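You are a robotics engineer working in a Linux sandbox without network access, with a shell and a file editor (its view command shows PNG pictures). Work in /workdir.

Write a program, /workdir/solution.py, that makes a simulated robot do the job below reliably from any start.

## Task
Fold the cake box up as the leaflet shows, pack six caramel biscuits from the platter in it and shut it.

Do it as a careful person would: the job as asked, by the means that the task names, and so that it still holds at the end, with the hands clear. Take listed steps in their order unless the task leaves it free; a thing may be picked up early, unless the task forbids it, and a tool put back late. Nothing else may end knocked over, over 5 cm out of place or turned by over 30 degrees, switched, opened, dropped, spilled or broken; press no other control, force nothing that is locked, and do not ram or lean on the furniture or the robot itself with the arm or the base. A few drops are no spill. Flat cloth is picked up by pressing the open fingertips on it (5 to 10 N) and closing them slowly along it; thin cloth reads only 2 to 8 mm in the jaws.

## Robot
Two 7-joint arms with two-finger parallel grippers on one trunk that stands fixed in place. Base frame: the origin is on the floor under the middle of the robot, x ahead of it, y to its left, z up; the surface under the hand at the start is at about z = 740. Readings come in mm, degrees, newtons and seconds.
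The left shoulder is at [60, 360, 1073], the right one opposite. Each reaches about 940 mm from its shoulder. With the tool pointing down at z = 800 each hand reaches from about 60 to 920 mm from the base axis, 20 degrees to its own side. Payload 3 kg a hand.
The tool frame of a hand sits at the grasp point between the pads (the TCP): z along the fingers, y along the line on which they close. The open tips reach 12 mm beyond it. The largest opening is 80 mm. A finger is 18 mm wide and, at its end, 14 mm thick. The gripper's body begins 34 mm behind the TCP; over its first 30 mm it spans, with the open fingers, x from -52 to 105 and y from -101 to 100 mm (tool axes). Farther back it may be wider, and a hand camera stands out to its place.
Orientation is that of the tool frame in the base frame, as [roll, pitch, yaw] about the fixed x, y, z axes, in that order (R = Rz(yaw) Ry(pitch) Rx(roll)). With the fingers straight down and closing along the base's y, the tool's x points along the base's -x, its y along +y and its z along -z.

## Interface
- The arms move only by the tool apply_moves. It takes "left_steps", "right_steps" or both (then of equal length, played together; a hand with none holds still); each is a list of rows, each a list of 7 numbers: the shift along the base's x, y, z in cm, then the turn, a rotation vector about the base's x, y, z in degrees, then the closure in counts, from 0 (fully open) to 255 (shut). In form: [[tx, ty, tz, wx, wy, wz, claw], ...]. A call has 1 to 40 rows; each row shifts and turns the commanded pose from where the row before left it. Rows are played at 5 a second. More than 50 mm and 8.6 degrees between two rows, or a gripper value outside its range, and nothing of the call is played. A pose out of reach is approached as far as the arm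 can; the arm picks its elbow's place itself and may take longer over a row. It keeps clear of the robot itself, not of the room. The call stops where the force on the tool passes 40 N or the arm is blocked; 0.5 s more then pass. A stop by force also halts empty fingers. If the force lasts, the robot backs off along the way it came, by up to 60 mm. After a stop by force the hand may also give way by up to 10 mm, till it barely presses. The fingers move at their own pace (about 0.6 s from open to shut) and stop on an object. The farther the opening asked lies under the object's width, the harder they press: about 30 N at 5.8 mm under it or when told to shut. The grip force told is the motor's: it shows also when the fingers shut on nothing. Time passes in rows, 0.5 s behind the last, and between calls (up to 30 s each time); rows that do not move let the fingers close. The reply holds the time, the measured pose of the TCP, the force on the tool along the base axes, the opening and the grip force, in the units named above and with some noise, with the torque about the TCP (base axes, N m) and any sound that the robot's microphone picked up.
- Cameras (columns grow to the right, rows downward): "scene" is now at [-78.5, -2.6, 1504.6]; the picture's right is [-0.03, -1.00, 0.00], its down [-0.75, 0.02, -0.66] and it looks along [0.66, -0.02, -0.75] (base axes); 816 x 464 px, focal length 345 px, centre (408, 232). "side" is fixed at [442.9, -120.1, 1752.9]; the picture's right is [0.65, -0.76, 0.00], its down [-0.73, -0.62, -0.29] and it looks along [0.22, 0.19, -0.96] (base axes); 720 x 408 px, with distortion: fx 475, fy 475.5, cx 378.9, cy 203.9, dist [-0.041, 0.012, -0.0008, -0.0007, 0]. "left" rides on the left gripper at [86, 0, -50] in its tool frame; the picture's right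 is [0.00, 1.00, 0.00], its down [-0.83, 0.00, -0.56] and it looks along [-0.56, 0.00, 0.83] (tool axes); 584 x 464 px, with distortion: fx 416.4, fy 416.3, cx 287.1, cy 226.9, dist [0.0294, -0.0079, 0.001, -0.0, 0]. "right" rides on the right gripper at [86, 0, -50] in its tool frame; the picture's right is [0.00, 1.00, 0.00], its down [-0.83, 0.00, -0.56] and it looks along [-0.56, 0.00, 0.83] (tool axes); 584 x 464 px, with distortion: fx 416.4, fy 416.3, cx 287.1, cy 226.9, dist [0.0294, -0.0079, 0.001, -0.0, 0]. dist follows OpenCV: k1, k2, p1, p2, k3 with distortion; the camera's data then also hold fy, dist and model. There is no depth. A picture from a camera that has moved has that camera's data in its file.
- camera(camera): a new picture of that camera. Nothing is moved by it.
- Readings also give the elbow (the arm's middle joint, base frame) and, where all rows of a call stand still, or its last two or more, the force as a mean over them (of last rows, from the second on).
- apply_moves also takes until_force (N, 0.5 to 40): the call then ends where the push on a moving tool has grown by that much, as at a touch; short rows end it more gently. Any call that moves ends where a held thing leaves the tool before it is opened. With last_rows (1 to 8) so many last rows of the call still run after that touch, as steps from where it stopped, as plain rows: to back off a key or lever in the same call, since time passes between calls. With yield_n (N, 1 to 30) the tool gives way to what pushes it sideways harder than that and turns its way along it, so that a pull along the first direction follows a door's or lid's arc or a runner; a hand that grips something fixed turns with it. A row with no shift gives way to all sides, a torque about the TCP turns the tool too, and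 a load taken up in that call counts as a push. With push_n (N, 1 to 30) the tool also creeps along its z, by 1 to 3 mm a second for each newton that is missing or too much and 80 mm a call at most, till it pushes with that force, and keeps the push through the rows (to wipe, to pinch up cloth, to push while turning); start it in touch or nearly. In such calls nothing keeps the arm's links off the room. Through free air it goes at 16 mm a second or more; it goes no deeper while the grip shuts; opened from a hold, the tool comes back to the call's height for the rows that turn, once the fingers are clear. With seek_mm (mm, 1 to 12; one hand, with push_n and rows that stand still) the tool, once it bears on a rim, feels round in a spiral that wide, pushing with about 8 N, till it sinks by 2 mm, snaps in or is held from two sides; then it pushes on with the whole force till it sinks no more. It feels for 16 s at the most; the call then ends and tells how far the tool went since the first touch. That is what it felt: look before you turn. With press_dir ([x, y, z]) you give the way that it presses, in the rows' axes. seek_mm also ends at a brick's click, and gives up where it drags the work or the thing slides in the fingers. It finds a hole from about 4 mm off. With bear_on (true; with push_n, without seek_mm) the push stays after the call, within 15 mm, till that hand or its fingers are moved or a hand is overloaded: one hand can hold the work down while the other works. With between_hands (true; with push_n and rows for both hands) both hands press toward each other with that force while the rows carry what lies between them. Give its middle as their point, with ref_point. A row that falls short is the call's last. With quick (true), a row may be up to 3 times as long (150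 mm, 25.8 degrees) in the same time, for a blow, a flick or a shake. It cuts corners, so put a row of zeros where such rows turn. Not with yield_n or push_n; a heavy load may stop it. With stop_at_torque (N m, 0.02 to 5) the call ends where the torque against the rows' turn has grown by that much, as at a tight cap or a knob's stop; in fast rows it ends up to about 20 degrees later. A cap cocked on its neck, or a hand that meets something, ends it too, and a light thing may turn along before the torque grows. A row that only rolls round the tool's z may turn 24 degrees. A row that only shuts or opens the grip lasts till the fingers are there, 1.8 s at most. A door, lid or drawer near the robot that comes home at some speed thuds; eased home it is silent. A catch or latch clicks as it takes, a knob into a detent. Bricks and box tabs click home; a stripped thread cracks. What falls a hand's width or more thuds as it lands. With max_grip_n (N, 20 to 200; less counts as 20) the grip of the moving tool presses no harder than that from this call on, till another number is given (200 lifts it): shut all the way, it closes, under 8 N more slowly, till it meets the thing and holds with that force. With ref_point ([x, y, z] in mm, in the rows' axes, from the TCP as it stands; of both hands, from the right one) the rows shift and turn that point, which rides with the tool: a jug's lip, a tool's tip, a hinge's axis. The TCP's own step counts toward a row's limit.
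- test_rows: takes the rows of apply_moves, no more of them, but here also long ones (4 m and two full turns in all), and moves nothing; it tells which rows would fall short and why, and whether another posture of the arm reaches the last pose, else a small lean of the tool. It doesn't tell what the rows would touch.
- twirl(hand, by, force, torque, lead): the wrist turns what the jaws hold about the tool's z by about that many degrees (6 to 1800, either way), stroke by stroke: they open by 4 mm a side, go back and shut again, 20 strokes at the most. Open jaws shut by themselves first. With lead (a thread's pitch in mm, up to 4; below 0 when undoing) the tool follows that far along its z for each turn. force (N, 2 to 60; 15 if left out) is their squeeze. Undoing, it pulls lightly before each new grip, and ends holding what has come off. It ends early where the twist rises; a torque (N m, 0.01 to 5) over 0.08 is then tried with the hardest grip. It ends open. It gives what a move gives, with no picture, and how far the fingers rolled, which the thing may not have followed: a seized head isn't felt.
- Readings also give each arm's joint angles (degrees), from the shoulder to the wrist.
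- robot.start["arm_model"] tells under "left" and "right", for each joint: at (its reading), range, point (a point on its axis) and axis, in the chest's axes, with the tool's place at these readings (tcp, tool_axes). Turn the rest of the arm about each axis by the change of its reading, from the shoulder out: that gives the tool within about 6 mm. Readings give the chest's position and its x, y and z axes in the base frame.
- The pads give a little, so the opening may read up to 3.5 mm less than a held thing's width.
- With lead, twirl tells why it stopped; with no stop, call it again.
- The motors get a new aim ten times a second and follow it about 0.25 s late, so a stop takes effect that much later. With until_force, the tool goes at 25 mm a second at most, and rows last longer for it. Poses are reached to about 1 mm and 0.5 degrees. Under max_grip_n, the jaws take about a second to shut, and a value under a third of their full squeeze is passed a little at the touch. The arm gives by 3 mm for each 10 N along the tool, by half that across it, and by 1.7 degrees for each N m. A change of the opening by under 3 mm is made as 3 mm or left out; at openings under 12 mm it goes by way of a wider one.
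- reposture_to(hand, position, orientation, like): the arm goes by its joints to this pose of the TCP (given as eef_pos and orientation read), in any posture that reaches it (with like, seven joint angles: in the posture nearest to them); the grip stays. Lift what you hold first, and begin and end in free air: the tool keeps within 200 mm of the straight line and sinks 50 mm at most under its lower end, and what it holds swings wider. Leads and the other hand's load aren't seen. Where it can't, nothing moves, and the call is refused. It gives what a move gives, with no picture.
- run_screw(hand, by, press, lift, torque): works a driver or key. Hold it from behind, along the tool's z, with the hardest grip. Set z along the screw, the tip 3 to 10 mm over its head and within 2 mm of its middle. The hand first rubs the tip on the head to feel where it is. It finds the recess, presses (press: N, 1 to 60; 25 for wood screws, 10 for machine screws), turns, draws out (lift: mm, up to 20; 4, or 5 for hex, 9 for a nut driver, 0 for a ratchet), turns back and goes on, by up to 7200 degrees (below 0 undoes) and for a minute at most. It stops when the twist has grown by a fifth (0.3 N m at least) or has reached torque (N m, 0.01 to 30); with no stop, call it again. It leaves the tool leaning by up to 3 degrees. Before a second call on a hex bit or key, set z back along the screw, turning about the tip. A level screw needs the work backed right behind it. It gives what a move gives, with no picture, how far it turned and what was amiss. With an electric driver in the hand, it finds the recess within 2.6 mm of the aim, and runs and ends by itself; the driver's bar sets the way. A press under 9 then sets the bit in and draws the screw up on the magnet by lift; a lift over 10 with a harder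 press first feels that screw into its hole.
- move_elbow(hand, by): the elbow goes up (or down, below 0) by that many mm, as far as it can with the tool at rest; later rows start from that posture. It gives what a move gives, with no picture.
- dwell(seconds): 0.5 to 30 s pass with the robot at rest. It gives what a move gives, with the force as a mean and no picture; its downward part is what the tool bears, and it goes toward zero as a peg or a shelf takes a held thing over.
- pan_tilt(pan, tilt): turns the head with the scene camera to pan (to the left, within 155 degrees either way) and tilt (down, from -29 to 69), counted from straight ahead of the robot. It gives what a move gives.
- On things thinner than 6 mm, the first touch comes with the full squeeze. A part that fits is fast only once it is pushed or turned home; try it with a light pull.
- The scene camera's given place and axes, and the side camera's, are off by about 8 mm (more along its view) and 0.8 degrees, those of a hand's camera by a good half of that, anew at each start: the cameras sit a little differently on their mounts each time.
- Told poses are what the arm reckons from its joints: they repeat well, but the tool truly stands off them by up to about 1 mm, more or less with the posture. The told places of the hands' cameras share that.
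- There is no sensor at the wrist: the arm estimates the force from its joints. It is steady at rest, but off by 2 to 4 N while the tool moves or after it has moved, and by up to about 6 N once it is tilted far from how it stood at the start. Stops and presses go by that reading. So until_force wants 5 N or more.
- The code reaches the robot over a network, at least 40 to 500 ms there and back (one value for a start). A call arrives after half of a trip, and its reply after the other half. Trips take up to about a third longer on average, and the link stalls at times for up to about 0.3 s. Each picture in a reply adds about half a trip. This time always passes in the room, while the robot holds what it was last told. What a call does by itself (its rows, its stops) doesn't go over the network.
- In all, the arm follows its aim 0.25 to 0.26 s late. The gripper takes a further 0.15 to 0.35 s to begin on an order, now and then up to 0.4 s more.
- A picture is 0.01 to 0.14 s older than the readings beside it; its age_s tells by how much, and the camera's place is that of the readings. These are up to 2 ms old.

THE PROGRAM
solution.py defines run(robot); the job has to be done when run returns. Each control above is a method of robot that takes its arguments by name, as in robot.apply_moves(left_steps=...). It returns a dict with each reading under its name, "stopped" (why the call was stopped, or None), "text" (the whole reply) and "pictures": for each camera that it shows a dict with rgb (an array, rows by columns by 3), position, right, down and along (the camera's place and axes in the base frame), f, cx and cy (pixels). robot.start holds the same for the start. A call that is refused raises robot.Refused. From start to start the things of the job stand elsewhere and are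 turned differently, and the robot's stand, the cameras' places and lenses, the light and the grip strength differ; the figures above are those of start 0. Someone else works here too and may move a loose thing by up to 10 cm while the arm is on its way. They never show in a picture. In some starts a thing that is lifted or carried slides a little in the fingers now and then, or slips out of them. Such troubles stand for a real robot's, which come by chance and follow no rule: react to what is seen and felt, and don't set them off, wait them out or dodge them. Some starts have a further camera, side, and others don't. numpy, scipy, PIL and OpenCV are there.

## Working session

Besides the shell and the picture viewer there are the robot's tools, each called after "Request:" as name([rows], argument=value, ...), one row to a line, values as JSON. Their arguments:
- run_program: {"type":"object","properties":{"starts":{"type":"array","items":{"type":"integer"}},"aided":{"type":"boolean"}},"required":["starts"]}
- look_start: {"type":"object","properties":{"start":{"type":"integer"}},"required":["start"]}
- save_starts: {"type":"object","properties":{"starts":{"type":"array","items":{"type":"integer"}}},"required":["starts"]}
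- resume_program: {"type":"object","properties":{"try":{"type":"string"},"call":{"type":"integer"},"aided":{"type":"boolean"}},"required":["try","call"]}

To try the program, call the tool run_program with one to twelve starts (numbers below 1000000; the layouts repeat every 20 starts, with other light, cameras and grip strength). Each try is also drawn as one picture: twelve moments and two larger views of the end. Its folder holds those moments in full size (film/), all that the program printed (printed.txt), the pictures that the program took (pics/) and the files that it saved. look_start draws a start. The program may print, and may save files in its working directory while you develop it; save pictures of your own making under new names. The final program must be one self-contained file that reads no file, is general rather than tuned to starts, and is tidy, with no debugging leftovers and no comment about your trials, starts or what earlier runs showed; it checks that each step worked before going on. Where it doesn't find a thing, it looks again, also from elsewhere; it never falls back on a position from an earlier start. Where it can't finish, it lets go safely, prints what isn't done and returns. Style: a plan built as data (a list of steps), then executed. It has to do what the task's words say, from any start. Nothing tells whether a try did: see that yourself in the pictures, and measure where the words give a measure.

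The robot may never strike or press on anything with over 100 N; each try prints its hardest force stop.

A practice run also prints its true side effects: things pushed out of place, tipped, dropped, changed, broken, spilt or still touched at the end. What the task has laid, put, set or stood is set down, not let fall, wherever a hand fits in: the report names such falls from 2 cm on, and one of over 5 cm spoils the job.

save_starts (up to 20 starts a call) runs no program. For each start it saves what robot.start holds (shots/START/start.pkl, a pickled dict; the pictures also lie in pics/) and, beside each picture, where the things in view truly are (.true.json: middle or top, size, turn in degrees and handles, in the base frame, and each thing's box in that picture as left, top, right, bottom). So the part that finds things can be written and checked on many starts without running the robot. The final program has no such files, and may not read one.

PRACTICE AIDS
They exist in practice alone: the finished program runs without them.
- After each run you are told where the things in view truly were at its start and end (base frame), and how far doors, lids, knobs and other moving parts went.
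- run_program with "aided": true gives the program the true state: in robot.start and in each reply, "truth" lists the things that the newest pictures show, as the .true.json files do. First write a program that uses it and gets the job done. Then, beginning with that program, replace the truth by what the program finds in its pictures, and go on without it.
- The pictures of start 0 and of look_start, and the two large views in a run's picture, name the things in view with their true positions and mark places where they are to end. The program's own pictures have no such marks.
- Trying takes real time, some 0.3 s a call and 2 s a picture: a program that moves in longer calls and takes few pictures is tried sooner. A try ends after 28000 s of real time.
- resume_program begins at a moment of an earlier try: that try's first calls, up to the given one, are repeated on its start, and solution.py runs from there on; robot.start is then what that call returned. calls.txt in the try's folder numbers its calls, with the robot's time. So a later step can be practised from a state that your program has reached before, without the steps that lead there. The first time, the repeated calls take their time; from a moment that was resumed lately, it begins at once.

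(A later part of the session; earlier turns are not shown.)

```bash
cd /workdir; ls; ls dev src; cat src/1_geometry.py
```

```text
dev
pics
runs
shots
solution.py
src
start0
v
dev:
L
edges.py
layouts.py
lib0.py
lib1.py
lib2.py
reach.py
sheet.py
steps.py
vis.py

src:
1_geometry.py
2_arms.py
"""Fold a cake box from its flat blank, pack six biscuits in it and shut it.

Lengths are in mm, angles in degrees and forces in N. Hand poses are given in
the box's frame: its origin lies on the table under the middle of the base,
+Y points to the lid and +Z up. "Near" parts lie at -X, "far" parts at +X.

A crease keeps only some 55 % of its greatest bend, so whatever has to stand
by itself is folded far over. The tuck flap is left springy on purpose: it
bears on the front wall and so holds the lid down.
"""
import math
from collections import namedtuple

import cv2
import numpy as np
from scipy.optimize import least_squares
from scipy.spatial.transform import Rotation

HANDS = ("left", "right")
NEAR, FAR = -1, 1
FRONT, BACK = -1, 1
TABLE = 740.0
EX, EY, EZ = np.eye(3)


class Trouble(Exception):
    """A step went wrong: the hands back off and the step may be tried again."""


# --------------------------------------------------------------------------
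# Geometry
# --------------------------------------------------------------------------

TIP = 12.0          # the fingertips reach this far beyond the TCP
FINGER_HALF = 9.0   # half a finger's width
FINGER = 14.5       # a fingertip's thickness

Pose = namedtuple("Pose", "point axes opening")


def sin(angle):
    return math.sin(math.radians(angle))


def cos(angle):
    return math.cos(math.radians(angle))


def bearing(vector):
    return math.degrees(math.atan2(vector[1], vector[0]))


def vec(*values):
    return np.array(values, float)


def unit(vector):
    return vector / np.linalg.norm(vector, axis=-1, keepdims=True)


def turn(rotation_vector):
    return Rotation.from_rotvec(rotation_vector, degrees=True).as_matrix()


def turn_between(old, new):
    return Rotation.from_matrix(new @ old.T).as_rotvec(degrees=True)


def ramp(value, span, outputs):
    return float(np.interp(value, span, outputs))


class Place(namedtuple("Place", "x y yaw")):
    """A frame that lies on the table."""

    @property
    def origin(self):
        return vec(self.x, self.y, TABLE)

    @property
    def axes(self):
        return turn(self.yaw * EZ)

    def world(self, points):
        return self.origin + np.asarray(points, float) @ self.axes.T

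    def local(self, points):
        return (points - self.origin) @ self.axes

    def world_pose(self, pose):
        return Pose(self.world(pose.point), self.axes @ pose.axes, pose.opening)

    def local_pose(self, pose):
        return Pose(self.local(pose.point), self.axes.T @ pose.axes, pose.opening)

    def toward(self, other, share):
        return Place(*(vec(*self) + share * (vec(*other) - vec(*self))))


def aim(spin, *leans):
    """Tool axes: fingers down, the camera at bearing 180 + spin, then leant.

    Each lean is a level vector: the hand leans that way by its length."""
    axes = turn(spin * EZ) @ np.diag([-1.0, 1.0, -1.0])
    for lean in leans:
        axes = turn(np.cross(EZ, lean)) @ axes
    return axes


def tip_corners(axes, opening):
    """The corners of the fingertips, from the middle between them."""
    return np.array([[x, sign * (opening / 2 + y), 0] for x in (-FINGER_HALF, FINGER_HALF)
                     for sign in (-1, 1) for y in (0, FINGER)]) @ axes.T


def at(point, axes, opening=0.0, spot=(0, 0)):
    """The pose that puts a spot (tool x, y) of the fingertips' plane on a point."""
    return Pose(vec(*point) - axes @ vec(*spot, TIP), axes, opening)


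def standing(x, y, z, axes, opening=0.0):
    """The pose over x, y whose lowest fingertip corner is at height z."""
    return at((x, y, z - tip_corners(axes, opening)[:, 2].min()), axes, opening)


def shift(pose, by=0.0, opening=None):
    return Pose(pose.point + by, pose.axes, pose.opening if opening is None else opening)


def raised(pose, height):
    return shift(pose, max(0.0, height - pose.point[2]) * EZ)
```

```bash
cd /workdir; cat src/2_arms.py
```

```text
# --------------------------------------------------------------------------
# The arms
# --------------------------------------------------------------------------

def angle_about(axis, old, new):
    """The turns about an axis that take vectors to others."""
    along = (old @ axis) * (new @ axis)
    return np.degrees(np.arctan2(np.cross(old, new) @ axis, (old * new).sum(-1) - along))


def two_turns(outer, inner, old, new, branch):
    """The turns about two square axes that take vectors to others (NaN if none)."""
    a, b = (new @ outer)[..., None], (old @ inner)[..., None]
    rest = (new * new).sum(-1, keepdims=True) - a * a - b * b
    middle = a * outer + b * inner + branch * np.sqrt(np.where(rest > 0, rest, np.nan)) * np.cross(outer, inner)
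    return angle_about(outer, middle, new), angle_about(inner, old, middle)


class Arm:
    """Kinematics of one arm, used to choose where its elbow goes."""

    def __init__(self, start, hand):
        model = start["arm_model"][hand]
        chest = np.array(start["chest axes"]).T
        self.outward = 1 if hand == "left" else -1
        self.zero, self.range = vec(*model["at"]), np.array(model["range"], float)
        self.points = np.array(model["point"]) @ chest.T + start["chest position"]
        self.axes = unit(np.array(model["axis"]) @ chest.T)
        self.tcp = chest @ model["tcp"] + start["chest position"]
        self.tool = chest @ np.array(model["tool_axes"]).T
        self.shoulder = self.points[0]

    def spin(self, joint, angles):
        return Rotation.from_rotvec(np.nan_to_num(angles)[:, None] * self.axes[joint], degrees=True)

    def postures(self, pose):
        """Joint readings that reach a pose, and how far out each has its elbow."""
        shoulder, elbow, wrist, flange = self.points[[0, 3, 4, 6]]
        axes = self.axes
        roll = np.arange(*self.range[6], 1.0) - self.zero[6]
        tool = Rotation.from_matrix(pose.axes @ self.tool.T)
        hand = tool * self.spin(6, -roll)
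        reach = pose.point + tool.apply(flange - self.tcp) + hand.apply(wrist - flange) - shoulder
        fore, upper = wrist - elbow, shoulder - elbow
        cosine = (fore @ fore + upper @ upper - (reach * reach).sum(1)) / (2 * math.sqrt((fore @ fore) * (upper @ upper)))
        bent = angle_about(axes[3], fore, upper)
        bend = bent - np.sign(bent) * np.degrees(np.arccos(np.where(np.abs(cosine) < 1, cosine, np.nan)))
        to_shoulder = self.spin(3, -bend).apply(upper) - fore
        line = unit(reach)
        left = unit(np.cross(EZ, line))
        found, swivels = [], []
        for wrist_branch in (-1, 1):
            q5, q6 = two_turns(axes[4], axes[5], hand.inv().apply(-reach), to_shoulder, wrist_branch)
            arm = hand * (self.spin(3, bend) * self.spin(4, q5) * self.spin(5, q6)).inv()
            out = arm.apply(-upper)
            swivel = np.arctan2(self.outward * (out * left).sum(1), (out * np.cross(line, left)).sum(1))
            for shoulder_branch in (-1, 1):
                q1, q2 = two_turns(axes[0], axes[1], axes[2], arm.apply(axes[2]), shoulder_branch)
                rest = (self.spin(0, q1) * self.spin(1, q2)).inv() * arm
                q3 = angle_about(axes[2], axes[3], rest.apply(axes[3]))
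                found.append(np.column_stack([q1, q2, q3, bend, q5, q6, roll]) + self.zero)
                swivels.append(np.degrees(swivel))
        low, high = self.range.T
        joints = (np.vstack(found) - low) % 360 + low
        valid = (joints < high).all(1)
        return joints[valid], np.concatenate(swivels)[valid]

    def posture(self, pose, elbow):
        """An easy posture for a pose, with the elbow about so many degrees out."""
        joints, swivels = self.postures(pose)
        if not len(joints):
            raise Trouble("a pose is out of reach")
        room = np.minimum(joints - self.range[:, 0], self.range[:, 1] - joints)
        cost = (np.abs(swivels - elbow) + 2 * np.maximum(0, 18 - room).sum(1)
                + 0.1 * np.abs(joints[:, [2, 4]]).sum(1) + 30 * (joints[:, 1] < 0))
        return joints[cost.argmin()]


class Hands:
    """Moves both hands through poses that are given in `frame`."""

    CRUISE = 150.0

    def __init__(self, robot):
        self.robot = robot
        self.readings = robot.start
        self.arms = {hand: Arm(robot.start, hand) for hand in HANDS}
        self.frame = Place(0.0, 0.0, 0.0)
        self.aims = {hand: self.measured(hand, min(80.0, self.width(hand))) for hand in HANDS}
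        self.clicks = 0

    def width(self, hand):
        return self.readings[hand + "_width"]

    def force(self, hand):
        return vec(*self.readings[hand + "_contact_force"])

    def measured(self, hand, opening):
        axes = Rotation.from_euler("xyz", self.readings[hand + "_orientation"], degrees=True).as_matrix()
        return Pose(vec(*self.readings[hand + "_eef_pos"]), axes, opening)

    def here(self, hand):
        return self.frame.local_pose(self.aims[hand])

    def call(self, control, **arguments):
        try:
            self.readings = getattr(self.robot, control)(**arguments)
        except self.robot.Refused as refusal:
            raise Trouble(f"a move was refused: {refusal}") from refusal
        self.clicks += self.readings["text"].count("click")
        if self.readings["stopped"]:
            self.give_up_aims(HANDS, f"a move was stopped: {self.readings['stopped']}")

    def give_up_aims(self, hands, why):
        for hand in hands:
            self.aims[hand] = self.measured(hand, self.aims[hand].opening)
        raise Trouble(why)

    def go(self, pace=40.0, rest=0, grip=None, **paths):
        """Move hands together, each to a pose or along a list of them.

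        A row is at most `pace` long; `rest` rows without motion follow."""
        paths = {hand: [path] if isinstance(path, Pose) else path for hand, path in paths.items()}
        aims = dict(self.aims)
        rows = {hand: [] for hand in paths}
        for index in range(max(map(len, paths.values()))):
            goals = {hand: self.frame.world_pose(path[min(index, len(path) - 1)]) for hand, path in paths.items()}
            moves = {hand: (goal.point - aims[hand].point, turn_between(aims[hand].axes, goal.axes))
                     for hand, goal in goals.items()}
            count = max(1, *(math.ceil(max(np.linalg.norm(way) / pace, np.linalg.norm(twist) / 8.0))
                             for way, twist in moves.values()))
            for hand, (way, twist) in moves.items():
                for opening in np.linspace(aims[hand].opening, goals[hand].opening, count + 1)[1:]:
                    rows[hand].append(vec(*(way / count / 10), *(twist / count), 255 * (1 - opening / 80)).tolist())
            aims.update(goals)
        for steps in rows.values():
            steps += [[0.0] * 6 + steps[-1][6:]] * rest
        options = {"max_grip_n": grip} if grip else {}
        for hand in paths:
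            self.aims[hand] = shift(self.aims[hand], opening=aims[hand].opening)
        for first in range(0, max(map(len, rows.values())), 40):
            self.call("apply_moves", **{hand + "_steps": steps[first:first + 40] for hand, steps in rows.items()}, **options)
        self.aims = aims
        for hand in paths:
            miss = np.linalg.norm(self.measured(hand, 0).point - aims[hand].point)
            if miss > 5 + 0.6 * np.linalg.norm(self.force(hand)):
                self.give_up_aims([hand], f"the {hand} hand fell short by {miss:.0f} mm")

    def wait(self, seconds):
        self.call("dwell", seconds=seconds)

    def fly(self, hand, pose, elbow=25.0):
        """Rise, then go by the joints to the cruising height over a pose."""
        if self.here(hand).point[2] < self.CRUISE - 10:
            self.go(**{hand: raised(self.here(hand), self.CRUISE)})
        goal = self.frame.world_pose(raised(pose, self.CRUISE))
        self.call("reposture_to", hand=hand, position=goal.point.tolist(),
                  orientation=Rotation.from_matrix(goal.axes).as_euler("xyz", degrees=True).tolist(),
                  like=self.arms[hand].posture(goal, elbow).tolist())
        self.aims[hand] = self.measured(hand, self.aims[hand].opening)
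        if abs(self.aims[hand].opening - pose.opening) > 1:
            self.jaws(hand, pose.opening)

    def jaws(self, hand, opening, grip=None):
        self.go(rest=2, grip=grip, **{hand: shift(self.here(hand), opening=opening)})

    def pressing(self, hand, pose, depth):
        """An aim so far under a pose on the card that the hand bears on it without creeping."""
        home = unit((self.frame.local(self.arms[hand].shoulder) - pose.point) * [1, 1, 0])
        return shift(pose, depth * (home / 3 - EZ))

    def press(self, hand, pose, force):
        """Bear on the card at a pose with about the given force."""
        unloaded, depth = self.force(hand)[2], force / 3
        for _ in range(4):
            self.go(pace=4, rest=1, **{hand: self.pressing(hand, pose, depth)})
            lack = force - (self.force(hand)[2] - unloaded)
            if abs(lack) < 2.5:
                return
            depth += np.clip(lack / 2.4, -3, 5)
        if lack > force / 2:
            raise Trouble("the card was not felt under the hand")

    def carry(self, hands, places, pace=15.0):
        """Take the frame through some places, and these hands along with it."""
        held = {hand: self.here(hand) for hand in hands}
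        self.go(pace=pace, **{hand: [self.frame.local_pose(place.world_pose(pose)) for place in places]
                              for hand, pose in held.items()})
        self.frame = places[-1]

    def back_off(self):
        """Let go, draw the fingers out along themselves and lift both hands."""
        for hand in HANDS:
            pose = self.here(hand)
            if pose.point[2] > self.CRUISE + 20:
                continue
            try:
                if self.readings[hand + "_gripper_force"] > 5 and self.width(hand) > 1.5:
                    self.jaws(hand, self.width(hand) + 12)
                out = shift(self.here(hand), -60 * pose.axes[:, 2])
                self.go(pace=15, **{hand: [out, raised(out, self.CRUISE)]})
            except Trouble as trouble:
                print(f"while backing off: {trouble}")
```

```bash
cd /workdir; cat dev/steps.py
```

```text
def drag(a, x, y, yaw=0):
    for i in range(4):
        reframe(a, "drag")
        cur = (*a.O[:2], math.degrees(math.atan2(a.B[1, 0], a.B[0, 0])))
        if abs(cur[0] - x) < 4 and abs(cur[1] - y) < 10 and abs(cur[2] - yaw) < 1.5: return
        spots = {"left": ([0, 260], tilted(0, 20, 0)), "right": ([0, -120], tilted(0, -15, -8))}
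        fly(a, **{h: low([*p, 12], R, 0) for h, (p, R) in spots.items()})
        a.go(step=4, **{h: bear(a, h, p, R, 0, 3.5) for h, (p, R) in spots.items()}, tag="touch")
        held = {h: a.here(h) for h in HANDS}
        O, B = a.O, a.B
        g = 1.15
        paths = {h: [] for h in HANDS}
        for t in np.linspace(0, g, 6)[1:]:
            Bt = turn(EZ, cur[2] + (yaw - cur[2]) * t); Ot = np.array([cur[0] + (x - cur[0]) * t, cur[1] + (y - cur[1]) * t, 740])
            for h, (p, R, w) in held.items():
                paths[h].append(((Ot + Bt @ p - O) @ B, B.T @ Bt @ R, w))
        a.go(step=8, **paths, tag="drag")
        a.go(left=shift(a.here("left"), [0, 0, 100]), right=shift(a.here("right"), [0, 0, 100]))

def tilt_far(a, top=60):
    Rh = tilted(-180, 20, 0); spot = [106, 60]; Y = -65
    def hook(t, r=213):
        R = tilted(180, -45 - max(0, t) / 3)
        return at([89.4 - r * cos(t), Y, r * sin(t)], R, 0, (9, 0, 12))
    fly(a, left=low([*spot, 12], Rh, 0), right=shift(hook(-4), [-35, 0, 0]))
    down = bear(a, "left", spot, Rh, 0, 6)
    a.go(left=down, right=hook(-4), step=5, tag="pin far")
    a.go(right=[hook(t) for t in range(-4, top + 1, 4)], hold=8, tag="tilt")
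    a.look("tilt", ["right side"])
    ts = np.linspace(top, -4, 17)
    a.go(right=[hook(t) for t in ts], left=[bear(a, "left", spot, Rh, 0, np.interp(t, [35, 50], [1.5, 6])) if t > 35 else shift(bear(a, "left", spot, Rh, 0, 1.5), EZ * 25 * math.tan(math.radians(35 - max(t, 0)))) for t in ts], tag="lower")
    a.go(left=shift(a.here("left"), [0, 0, 60]))

def sweep(hinge, out, f, R, length=48.1, floor=1.5):
    """pose of the shut hand that has folded a flap to f degrees; out: the flat flap's direction"""
    out = np.asarray(out, float)
    n = -out * sin(f) + EZ * cos(f); d = out * cos(f) + EZ * sin(f)
    h = np.asarray(hinge, float) - 1.5 * n
    t = R[:, 2]
    C = corners(0) @ R.T - 12 * t
    if t @ n < 0:
        tip = h + length * d + 12 * t - 9 * R[:, 0]
    else:
        tip = h + (length - 12) * d - n * (C @ n).max()
    if floor is not None:
        tip = tip - t * max(0, floor - tip[2] - C[:, 2].min()) / -t[2]
    return at(tip, R, 0)

def hold(a, h, spot, R, force=18, w=0):
    f0 = a.force(h)[2]; depth = force / 3
    for i in range(4):
        a.go(**{h: bear(a, h, spot, R, w, depth)}, step=4, hold=1)
        lack = force - (a.force(h)[2] - f0)
        if abs(lack) < 2.5: break
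        depth += np.clip(lack / 2.4, -3, 5)
    a.log("hold")

def side_pass(a, s, f0, top, wait=0):
    holder, worker = ("left", "right") if s < 0 else ("right", "left")
    sy = 1 if holder == "left" else -1
    Rh = tilted(-180 if s < 0 else 0, 0, 12 * sy); spot = [-s * (40 if top > 90 else 0), sy * 40]
    lean = 0 if top < 90 else -10 * sy
    Rw = tilted(180, -45, lean) if s < 0 else tilted(0, 40, lean)
    arc = lambda f: sweep([s * 89.4, -sy * 40, 1.5], [s, 0, 0], f, Rw, floor=None if s < 0 else 1.5)
    fly(a, **{holder: low([*spot, 12], Rh, 0), worker: shift(arc(f0), [s * 25, 0, 0])})
    hold(a, holder, spot, Rh)
    a.go(**{worker: arc(f0)}, step=8, tag="under")
    a.go(**{worker: [arc(f) for f in np.linspace(f0, top, int((top - f0) / 6))]}, hold=4, tag="top")
    if wait: a.robot.dwell(seconds=wait)
    a.look("top", ["left side" if s < 0 else "right side"])
    a.go(**{worker: [arc(f) for f in np.linspace(top, top * 0.42, 8)]})
    a.go(**{worker: [shift(a.here(worker), [s * 15, 0, 0]), shift(a.here(worker), [s * 15, 0, 60])], holder: [a.here(holder), shift(a.here(holder), [0, 0, 90])]})
    reframe(a, "rest", ["left side" if s < 0 else "right side"])

def ear_in(a, s, e, top=150, wait=8):
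    """s: side (+1 far), e: end (+1 back)"""
    worker = "right" if e < 0 else "left"
    def at_angle(f):
        d = np.array([-s * sin(f), e * cos(f), 0]); n = np.array([s * cos(f), e * sin(f), 0])
        g = np.clip(f, 0, 90)
        R = aim(-e * (90 + s * (90 - g)), float(np.interp(f, [60, 100], [10, 0])), math.degrees(math.atan2(n[1], n[0])))
        k = 1 if R[:, 1] @ (d if f < 90 else -s * EX) > 0 else -1
        j = -1 if R[:, 0] @ (n if f < 90 else e * EY) > 0 else 1
        return at(np.array([s * 91, e * 91, 13]) + 34 * d + 1.5 * n, R, 64, (9 * j, k * 32, 12))
    name = ("left" if s < 0 else "right") + (" front" if e < 0 else " back") + " ear"
    fly(a, **{worker: shift(at_angle(0), [s * 16, 0, 0])})
    a.go(**{worker: [at_angle(f) for f in np.linspace(0, top, 21)]}, hold=2, tag="ear top")
    if wait: a.robot.dwell(seconds=wait)
    a.look("top", [name], (worker, "scene", "side"))
    a.go(**{worker: [at_angle(f) for f in np.linspace(top, 100, 7)] + [shift(at_angle(100), [0, 0, 60])]})
    reframe(a, "rest", [name])

def hold_flat(a, h):
    spot, R = ([0, 158], tilted(0, 12, 0)) if h == "left" else ([0, -150], tilted(0, 12, 0))
    w = 80 if h == "left" else 60
    fly(a, **{h: low([*spot, 12], R, w)})
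    hold(a, h, spot, R, 16, w)

def away(a, *hands):
    fly(a, z=130, **{h: low([60, 380 if h == "left" else -430, 200], aim(0), a.width[h]) for h in hands})


def hold_base(a, spot=(38, 45), force=20):
    R = tilted(-180, 0, -12); k = 1 if R[1, 1] < 0 else -1
    p = np.array([*spot, 0]) - R @ np.array([0, k * 47, 0])
    fly(a, left=low([p[0], p[1], 12], R, 80))
    hold(a, "left", p[:2], R, force, 80)

def front_hook(a, top=70):
    R = tilted(180, -45, 0)
    def hook(f, r=82):
        return at([-85 + 8, -94.6 - r * cos(f), r * sin(f) - 8], R, 0, (9, -14.5, 12))
    fly(a, right=shift(hook(-4), [-30, 0, 0]))
    a.go(right=hook(-4), step=8, tag="under")
    a.go(right=[hook(f) for f in np.linspace(-4, top, 13)], hold=5, tag="hook top")
    a.look("top", ["front wall"])
    a.go(right=[hook(f) for f in np.linspace(top, 24, 7)] + [shift(hook(24), [-30, 0, 0])])
    a.go(right=shift(a.here("right"), [0, 0, 80]))
    reframe(a, "rest", ["front wall"])

def front_roll(a, X=-10, w=36):
    def rise(f):
        R = tilted(0, 0, -25)
        d = np.array([0, -cos(f), sin(f)]); n = np.array([0, -sin(f), -cos(f)])
        tip = np.array([X, -94.6, 1.5]) + 104 * d + 1.5 * n
        return at(tip + 12 * (R[:, 2] if f < 65 else -d), R, w, (0, w / 2 + 14.5, 12))
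    def over(f):
        R = tilted(0, 0, -float(np.interp(f, [20, 90], [25, 0])))
        d = np.array([0, sin(f), cos(f)]); n = np.array([0, -cos(f), sin(f)])
        p = np.array([X, -94.6, 50.3]) + 43 * d + 1.5 * n + n * max(0, 14.5 * (R[:, 1] @ n))
        return at(p, R, w, (0, w / 2 + 14.5, 12))
    R = tilted(0)
    fly(a, z=130, right=shift(rise(26), [0, -15, 0]))
    a.go(right=[rise(f) for f in np.linspace(26, 90, 10)], hold=2, tag="wall up")
    a.look("up", ["front wall", "wall top", "inner wall"])
    a.go(right=[over(f) for f in np.linspace(0, 90, 13)], hold=2, tag="over")
    a.look("over", ["front wall", "wall top", "inner wall"])
    a.go(right=[at([X, -83.5, 30], R, w), at([X, -85, 15], R, w)], step=5, hold=2, tag="down")
    a.look("down", ["front wall", "wall top", "inner wall"])
    for ww, y in ((28, -85), (20, -87), (13, -90), (7, -91)):
        a.go(right=at([X, y, 15], R, ww), hold=3, tag=f"pinch {ww}")
        print(a.last["right_gripper_force"])
        a.look("pinch", ["front wall", "wall top", "inner wall"])
    a.go(right=at([X, -91, 15], R, 30), hold=4)
    a.go(right=at([X, -91, 110], R, 30))
    reframe(a, "rest", ["front wall", "wall top", "inner wall"])


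def grip_side(a, h, s, Y=50, lean=12, grip=0, z=16, press=2, w=44):
    sy = 1 if h == "left" else -1
    R = tilted(-90 * sy, 0, lean * sy)
    P = at([s * 89.4, Y, z], R, w)
    fly(a, **{h: P})
    a.go(**{h: shift(P, [0, 0, 0], grip)}, hold=4, tag="grip side")
    if press: a.go(**{h: shift(P, [0, 0, -press], grip)}, tag="press")

def let_go(a, h, w=30, up=90):
    a.go(**{h: shift(a.here(h), [0, 0, 0], w)}, hold=3)
    a.go(**{h: shift(a.here(h), [0, 0, up], w)})


def seat(a, X=-10):
    R = tilted(0, -10, -8)
    a.go(right=shift(a.here("right"), [0, 0, 0], 0), hold=3)
    a.go(right=low([X, -98, 58], R, 0))
    a.go(right=low([X, -98, 46], R, 0), step=3, hold=3, tag="seat")
    a.look("seat", ["wall top", "inner wall"])
    a.go(right=low([X, -110, 80], R, 0))

def carry(a, hands, x, y, yaw, lift=3):
    held = {h: shift(a.here(h), [0, 0, lift]) for h in ([hands] if isinstance(hands, str) else hands)}
    O, B = a.O, a.B
    y0 = math.degrees(math.atan2(B[1, 0], B[0, 0]))
    path = {h: [] for h in held}
    for t in np.linspace(0, 1, 13):
        Bt = turn(EZ, y0 + (yaw - y0) * t); Ot = O + (np.array([x, y, 740]) - O) * t
        for h, (p, R, w) in held.items(): path[h].append(((Ot + Bt @ p - O) @ B, B.T @ Bt @ R, w))
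    a.go(**path, step=15, ang=4, tag="carry")
    a.frame(x, y, yaw)

def pusher(out, lean, side=(0, 0, 0), flip=0):
    """shut hand leaning outward by lean, its narrow face along the hinge; side: a lean vector (degrees) along the hinge"""
    out = np.asarray(out, float); side = np.asarray(side, float)
    R = aim(math.degrees(math.atan2(out[1], out[0])) + flip)
    if side.any(): R = turn(np.cross(EZ, side), np.linalg.norm(side)) @ R
    return turn(np.cross(EZ, out), lean) @ R

def lid_up(a, top=98, wait=0):
    R = pusher(EY, 42, -15 * EX)
    arc = lambda f: sweep([-40, 94.6, 1.5], EY, f, R, length=267, floor=None)
    fly(a, right=shift(arc(-4), [0, 22, 0]))
    a.go(right=arc(-4), step=8, tag="under")
    a.go(right=[arc(f) for f in np.linspace(-4, top, 27)], hold=4, tag="lid top")
    if wait: a.robot.dwell(seconds=wait)
    a.look("top", ["back wall", "lid"])
    a.go(right=[arc(f) for f in np.linspace(top, 20, 17)] + [shift(arc(20), [0, 35, 0]), shift(arc(20), [0, 35, 130])])
    reframe(a, "rest", ["back wall", "lid"])


def lid_flap(a, which, top=176, wait=5):
    if which == "flap":
        worker, holder, name = "right", "left", "lid flap"
        R, hinge, out, elbow = pusher(EY, 40, -15 * EX), [-35, 321.5, 1.5], EY, 25
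        spot, Rh = [35, 198], tilted(90, 10, 0)
    else:
        s = which
        worker, holder = ("left", "right") if s > 0 else ("right", "left")
        name = ("right" if s > 0 else "left") + " lid wing"
        R, hinge, out, elbow = pusher(s * EX, 35), [s * 84.5, 278, 1.5], s * EX, 50
        spot, Rh = [-s * 22, 198], tilted(0 if s > 0 else -180, -s * 16, -3)
    arc = lambda f: sweep(hinge, out, f, R, length=40, floor=None)
    fly(a, z=100, out=elbow, **{worker: shift(arc(-8), out * 16 + 100 * EZ)})
    fly(a, z=130, out=40, **{holder: low([*spot, 12], Rh, 0)})
    hold(a, holder, spot, Rh, 24)
    a.go(**{worker: shift(arc(-8), out * 16)})
    a.go(**{worker: arc(-8)}, step=8, tag="under")
    a.go(**{worker: [arc(f) for f in np.linspace(-8, top, 28)]}, hold=4, tag="top")
    if wait: a.robot.dwell(seconds=wait)
    a.look("top", [name])
    a.go(**{worker: [arc(f) for f in np.linspace(top, 80, 12)] + [shift(arc(80), out * 10 + 60 * EZ)]})
    a.go(**{holder: shift(a.here(holder), [0, 0, 90])})
    reframe(a, "rest", [name])



def pack(a):
    spots = [(x, y) for y in (55, 5, -45) for x in (34, -34)]
    r = a.robot.camera(camera="scene"); B = [t["centre"] for t in r["truth"] if "biscuit" in t["name"]]
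    r = a.robot.camera(camera="side"); B += [t["centre"] for t in r["truth"] if "biscuit" in t["name"] and t["centre"] not in B]
    print("biscuits", B)
    R = aim(90)
    for (x, y), b in zip(spots, sorted(B, key=lambda b: -b[1])):
        p = (np.array(b) - a.O) @ a.B
        fly(a, z=110, right=at([p[0], p[1], 8 + 6], R, 62))
        a.go(right=shift(a.here("right"), [0, 0, 0], 40), hold=3, tag="grip", max_grip_n=20)
        print(a.last["right_gripper_force"], a.last["right_width"])
        a.go(right=[at([p[0], p[1], 68], R, 40), at([x, y, 68], R, 40)], step=25, tag="over")
        a.go(right=at([x, y, 9.5], R, 40), step=12, tag="down")
        a.go(right=at([x, y, 9.5], R, 52), hold=3)
        a.go(right=at([x, y, 80], R, 52), step=20)
    a.go(right=at([0, -60, 150], R, 52), max_grip_n=200)
    r = a.robot.camera(camera="side")
    print([((np.array(t["centre"]) - a.O) @ a.B).round().tolist() for t in r["truth"] if "biscuit" in t["name"]])
    a.snap("right", "packed")

LID = ["lid", "lid flap", "left lid wing", "right lid wing", "back wall"]
def lid_over(a, top=156):
    R = pusher(EY, 38, 12 * EX)
    wall = lambda f: sweep([-40, 94.6, 1.5], EY, f, R, length=228, floor=None)
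    lid = lambda f: sweep([-40, 94.6, 51], EY, f, R, length=float(np.interp(f, [110, top], [178, 100])))
    fly(a, z=130, out=25, left=shift(wall(-1.2), [0, 42, 0]))
    a.go(left=wall(-1.2), step=8, tag="under")
    a.go(left=[wall(f) for f in np.linspace(-1.2, 90, 20)], tag="up")
    carry(a, HANDS, 520, 155, 0, 0)
    a.go(left=[lid(f) for f in range(95, 116, 5)], tag="115")
    a.look("115", LID)
    let_go(a, "right", 24, 50)
    a.go(right=shift(a.here("right"), [0, -190, 30]))
    a.go(left=[lid(f) for f in np.linspace(115, top, 9)[1:]], hold=1, tag="top")
    a.look("top", LID)

def vee(th, fold, a=35.0, b=18.0, X=35.0):
    d, n = np.array([0, -cos(th), sin(th)]), np.array([0, sin(th), cos(th)])
    C = np.array([X, 94.6, 51]) + 177.4 * d
    A = C - a * d + 1.5 * n
    B = C + b * (d * cos(fold) - n * sin(fold)) + 1.5 * (n * cos(fold) + d * sin(fold))
    R = tilted(180, 0, math.degrees(math.atan2(B[2] - A[2], A[1] - B[1])))
    return at((A + B) / 2, R, float(np.linalg.norm(A - B)))

def lid_tuck(a, fold=120):
    fly(a, z=170, right=vee(24, 40, b=26))
    a.go(right=vee(20, 40, b=26), step=5, tag="take")
    a.look("take", LID)
    R = pusher(EY, 40)
    stop = at([0, 96.1, 44], R, 70, (9, 0, 12))
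    a.go(left=[shift(a.here("left"), [0, 40, 30]), shift(stop, [0, 25, 40]), shift(stop, [0, 12, 0])], tag="back")
    a.go(left=stop, step=4, tag="stop")
    a.look("stop", LID)
    a.go(right=[vee(20, f, b=float(np.interp(f, [40, 70], [26, 18]))) for f in np.linspace(40, fold, 9)], hold=2, tag="fold")
    a.look("fold", LID)
    a.go(right=[vee(t, fold) for t in np.linspace(20, 9.5, 7)], hold=1, tag="in")
    a.look("in", LID)
    def lay(t, lean):
        return at([35, -47, 52.5 + 142 * sin(t) + max(0, 14.5 * sin(lean))], tilted(180, 0, lean), 44, (0, -22, 12))
    a.go(right=[lay(9.5, -8), lay(9.5, 10)], step=5, tag="free")
    a.look("free", LID)
    a.go(right=[lay(t, 10) for t in np.linspace(9.5, -1.5, 8)], hold=2, tag="shut")
    a.look("shut", LID)
    a.robot.dwell(seconds=5)
    a.go(right=shift(a.here("right"), [0, 0, 130]), left=shift(a.here("left"), [0, 90, 90]), step=15)
    a.look("off", LID)
    for i in range(3):
        a.robot.dwell(seconds=20)
        a.look("later", LID)
```

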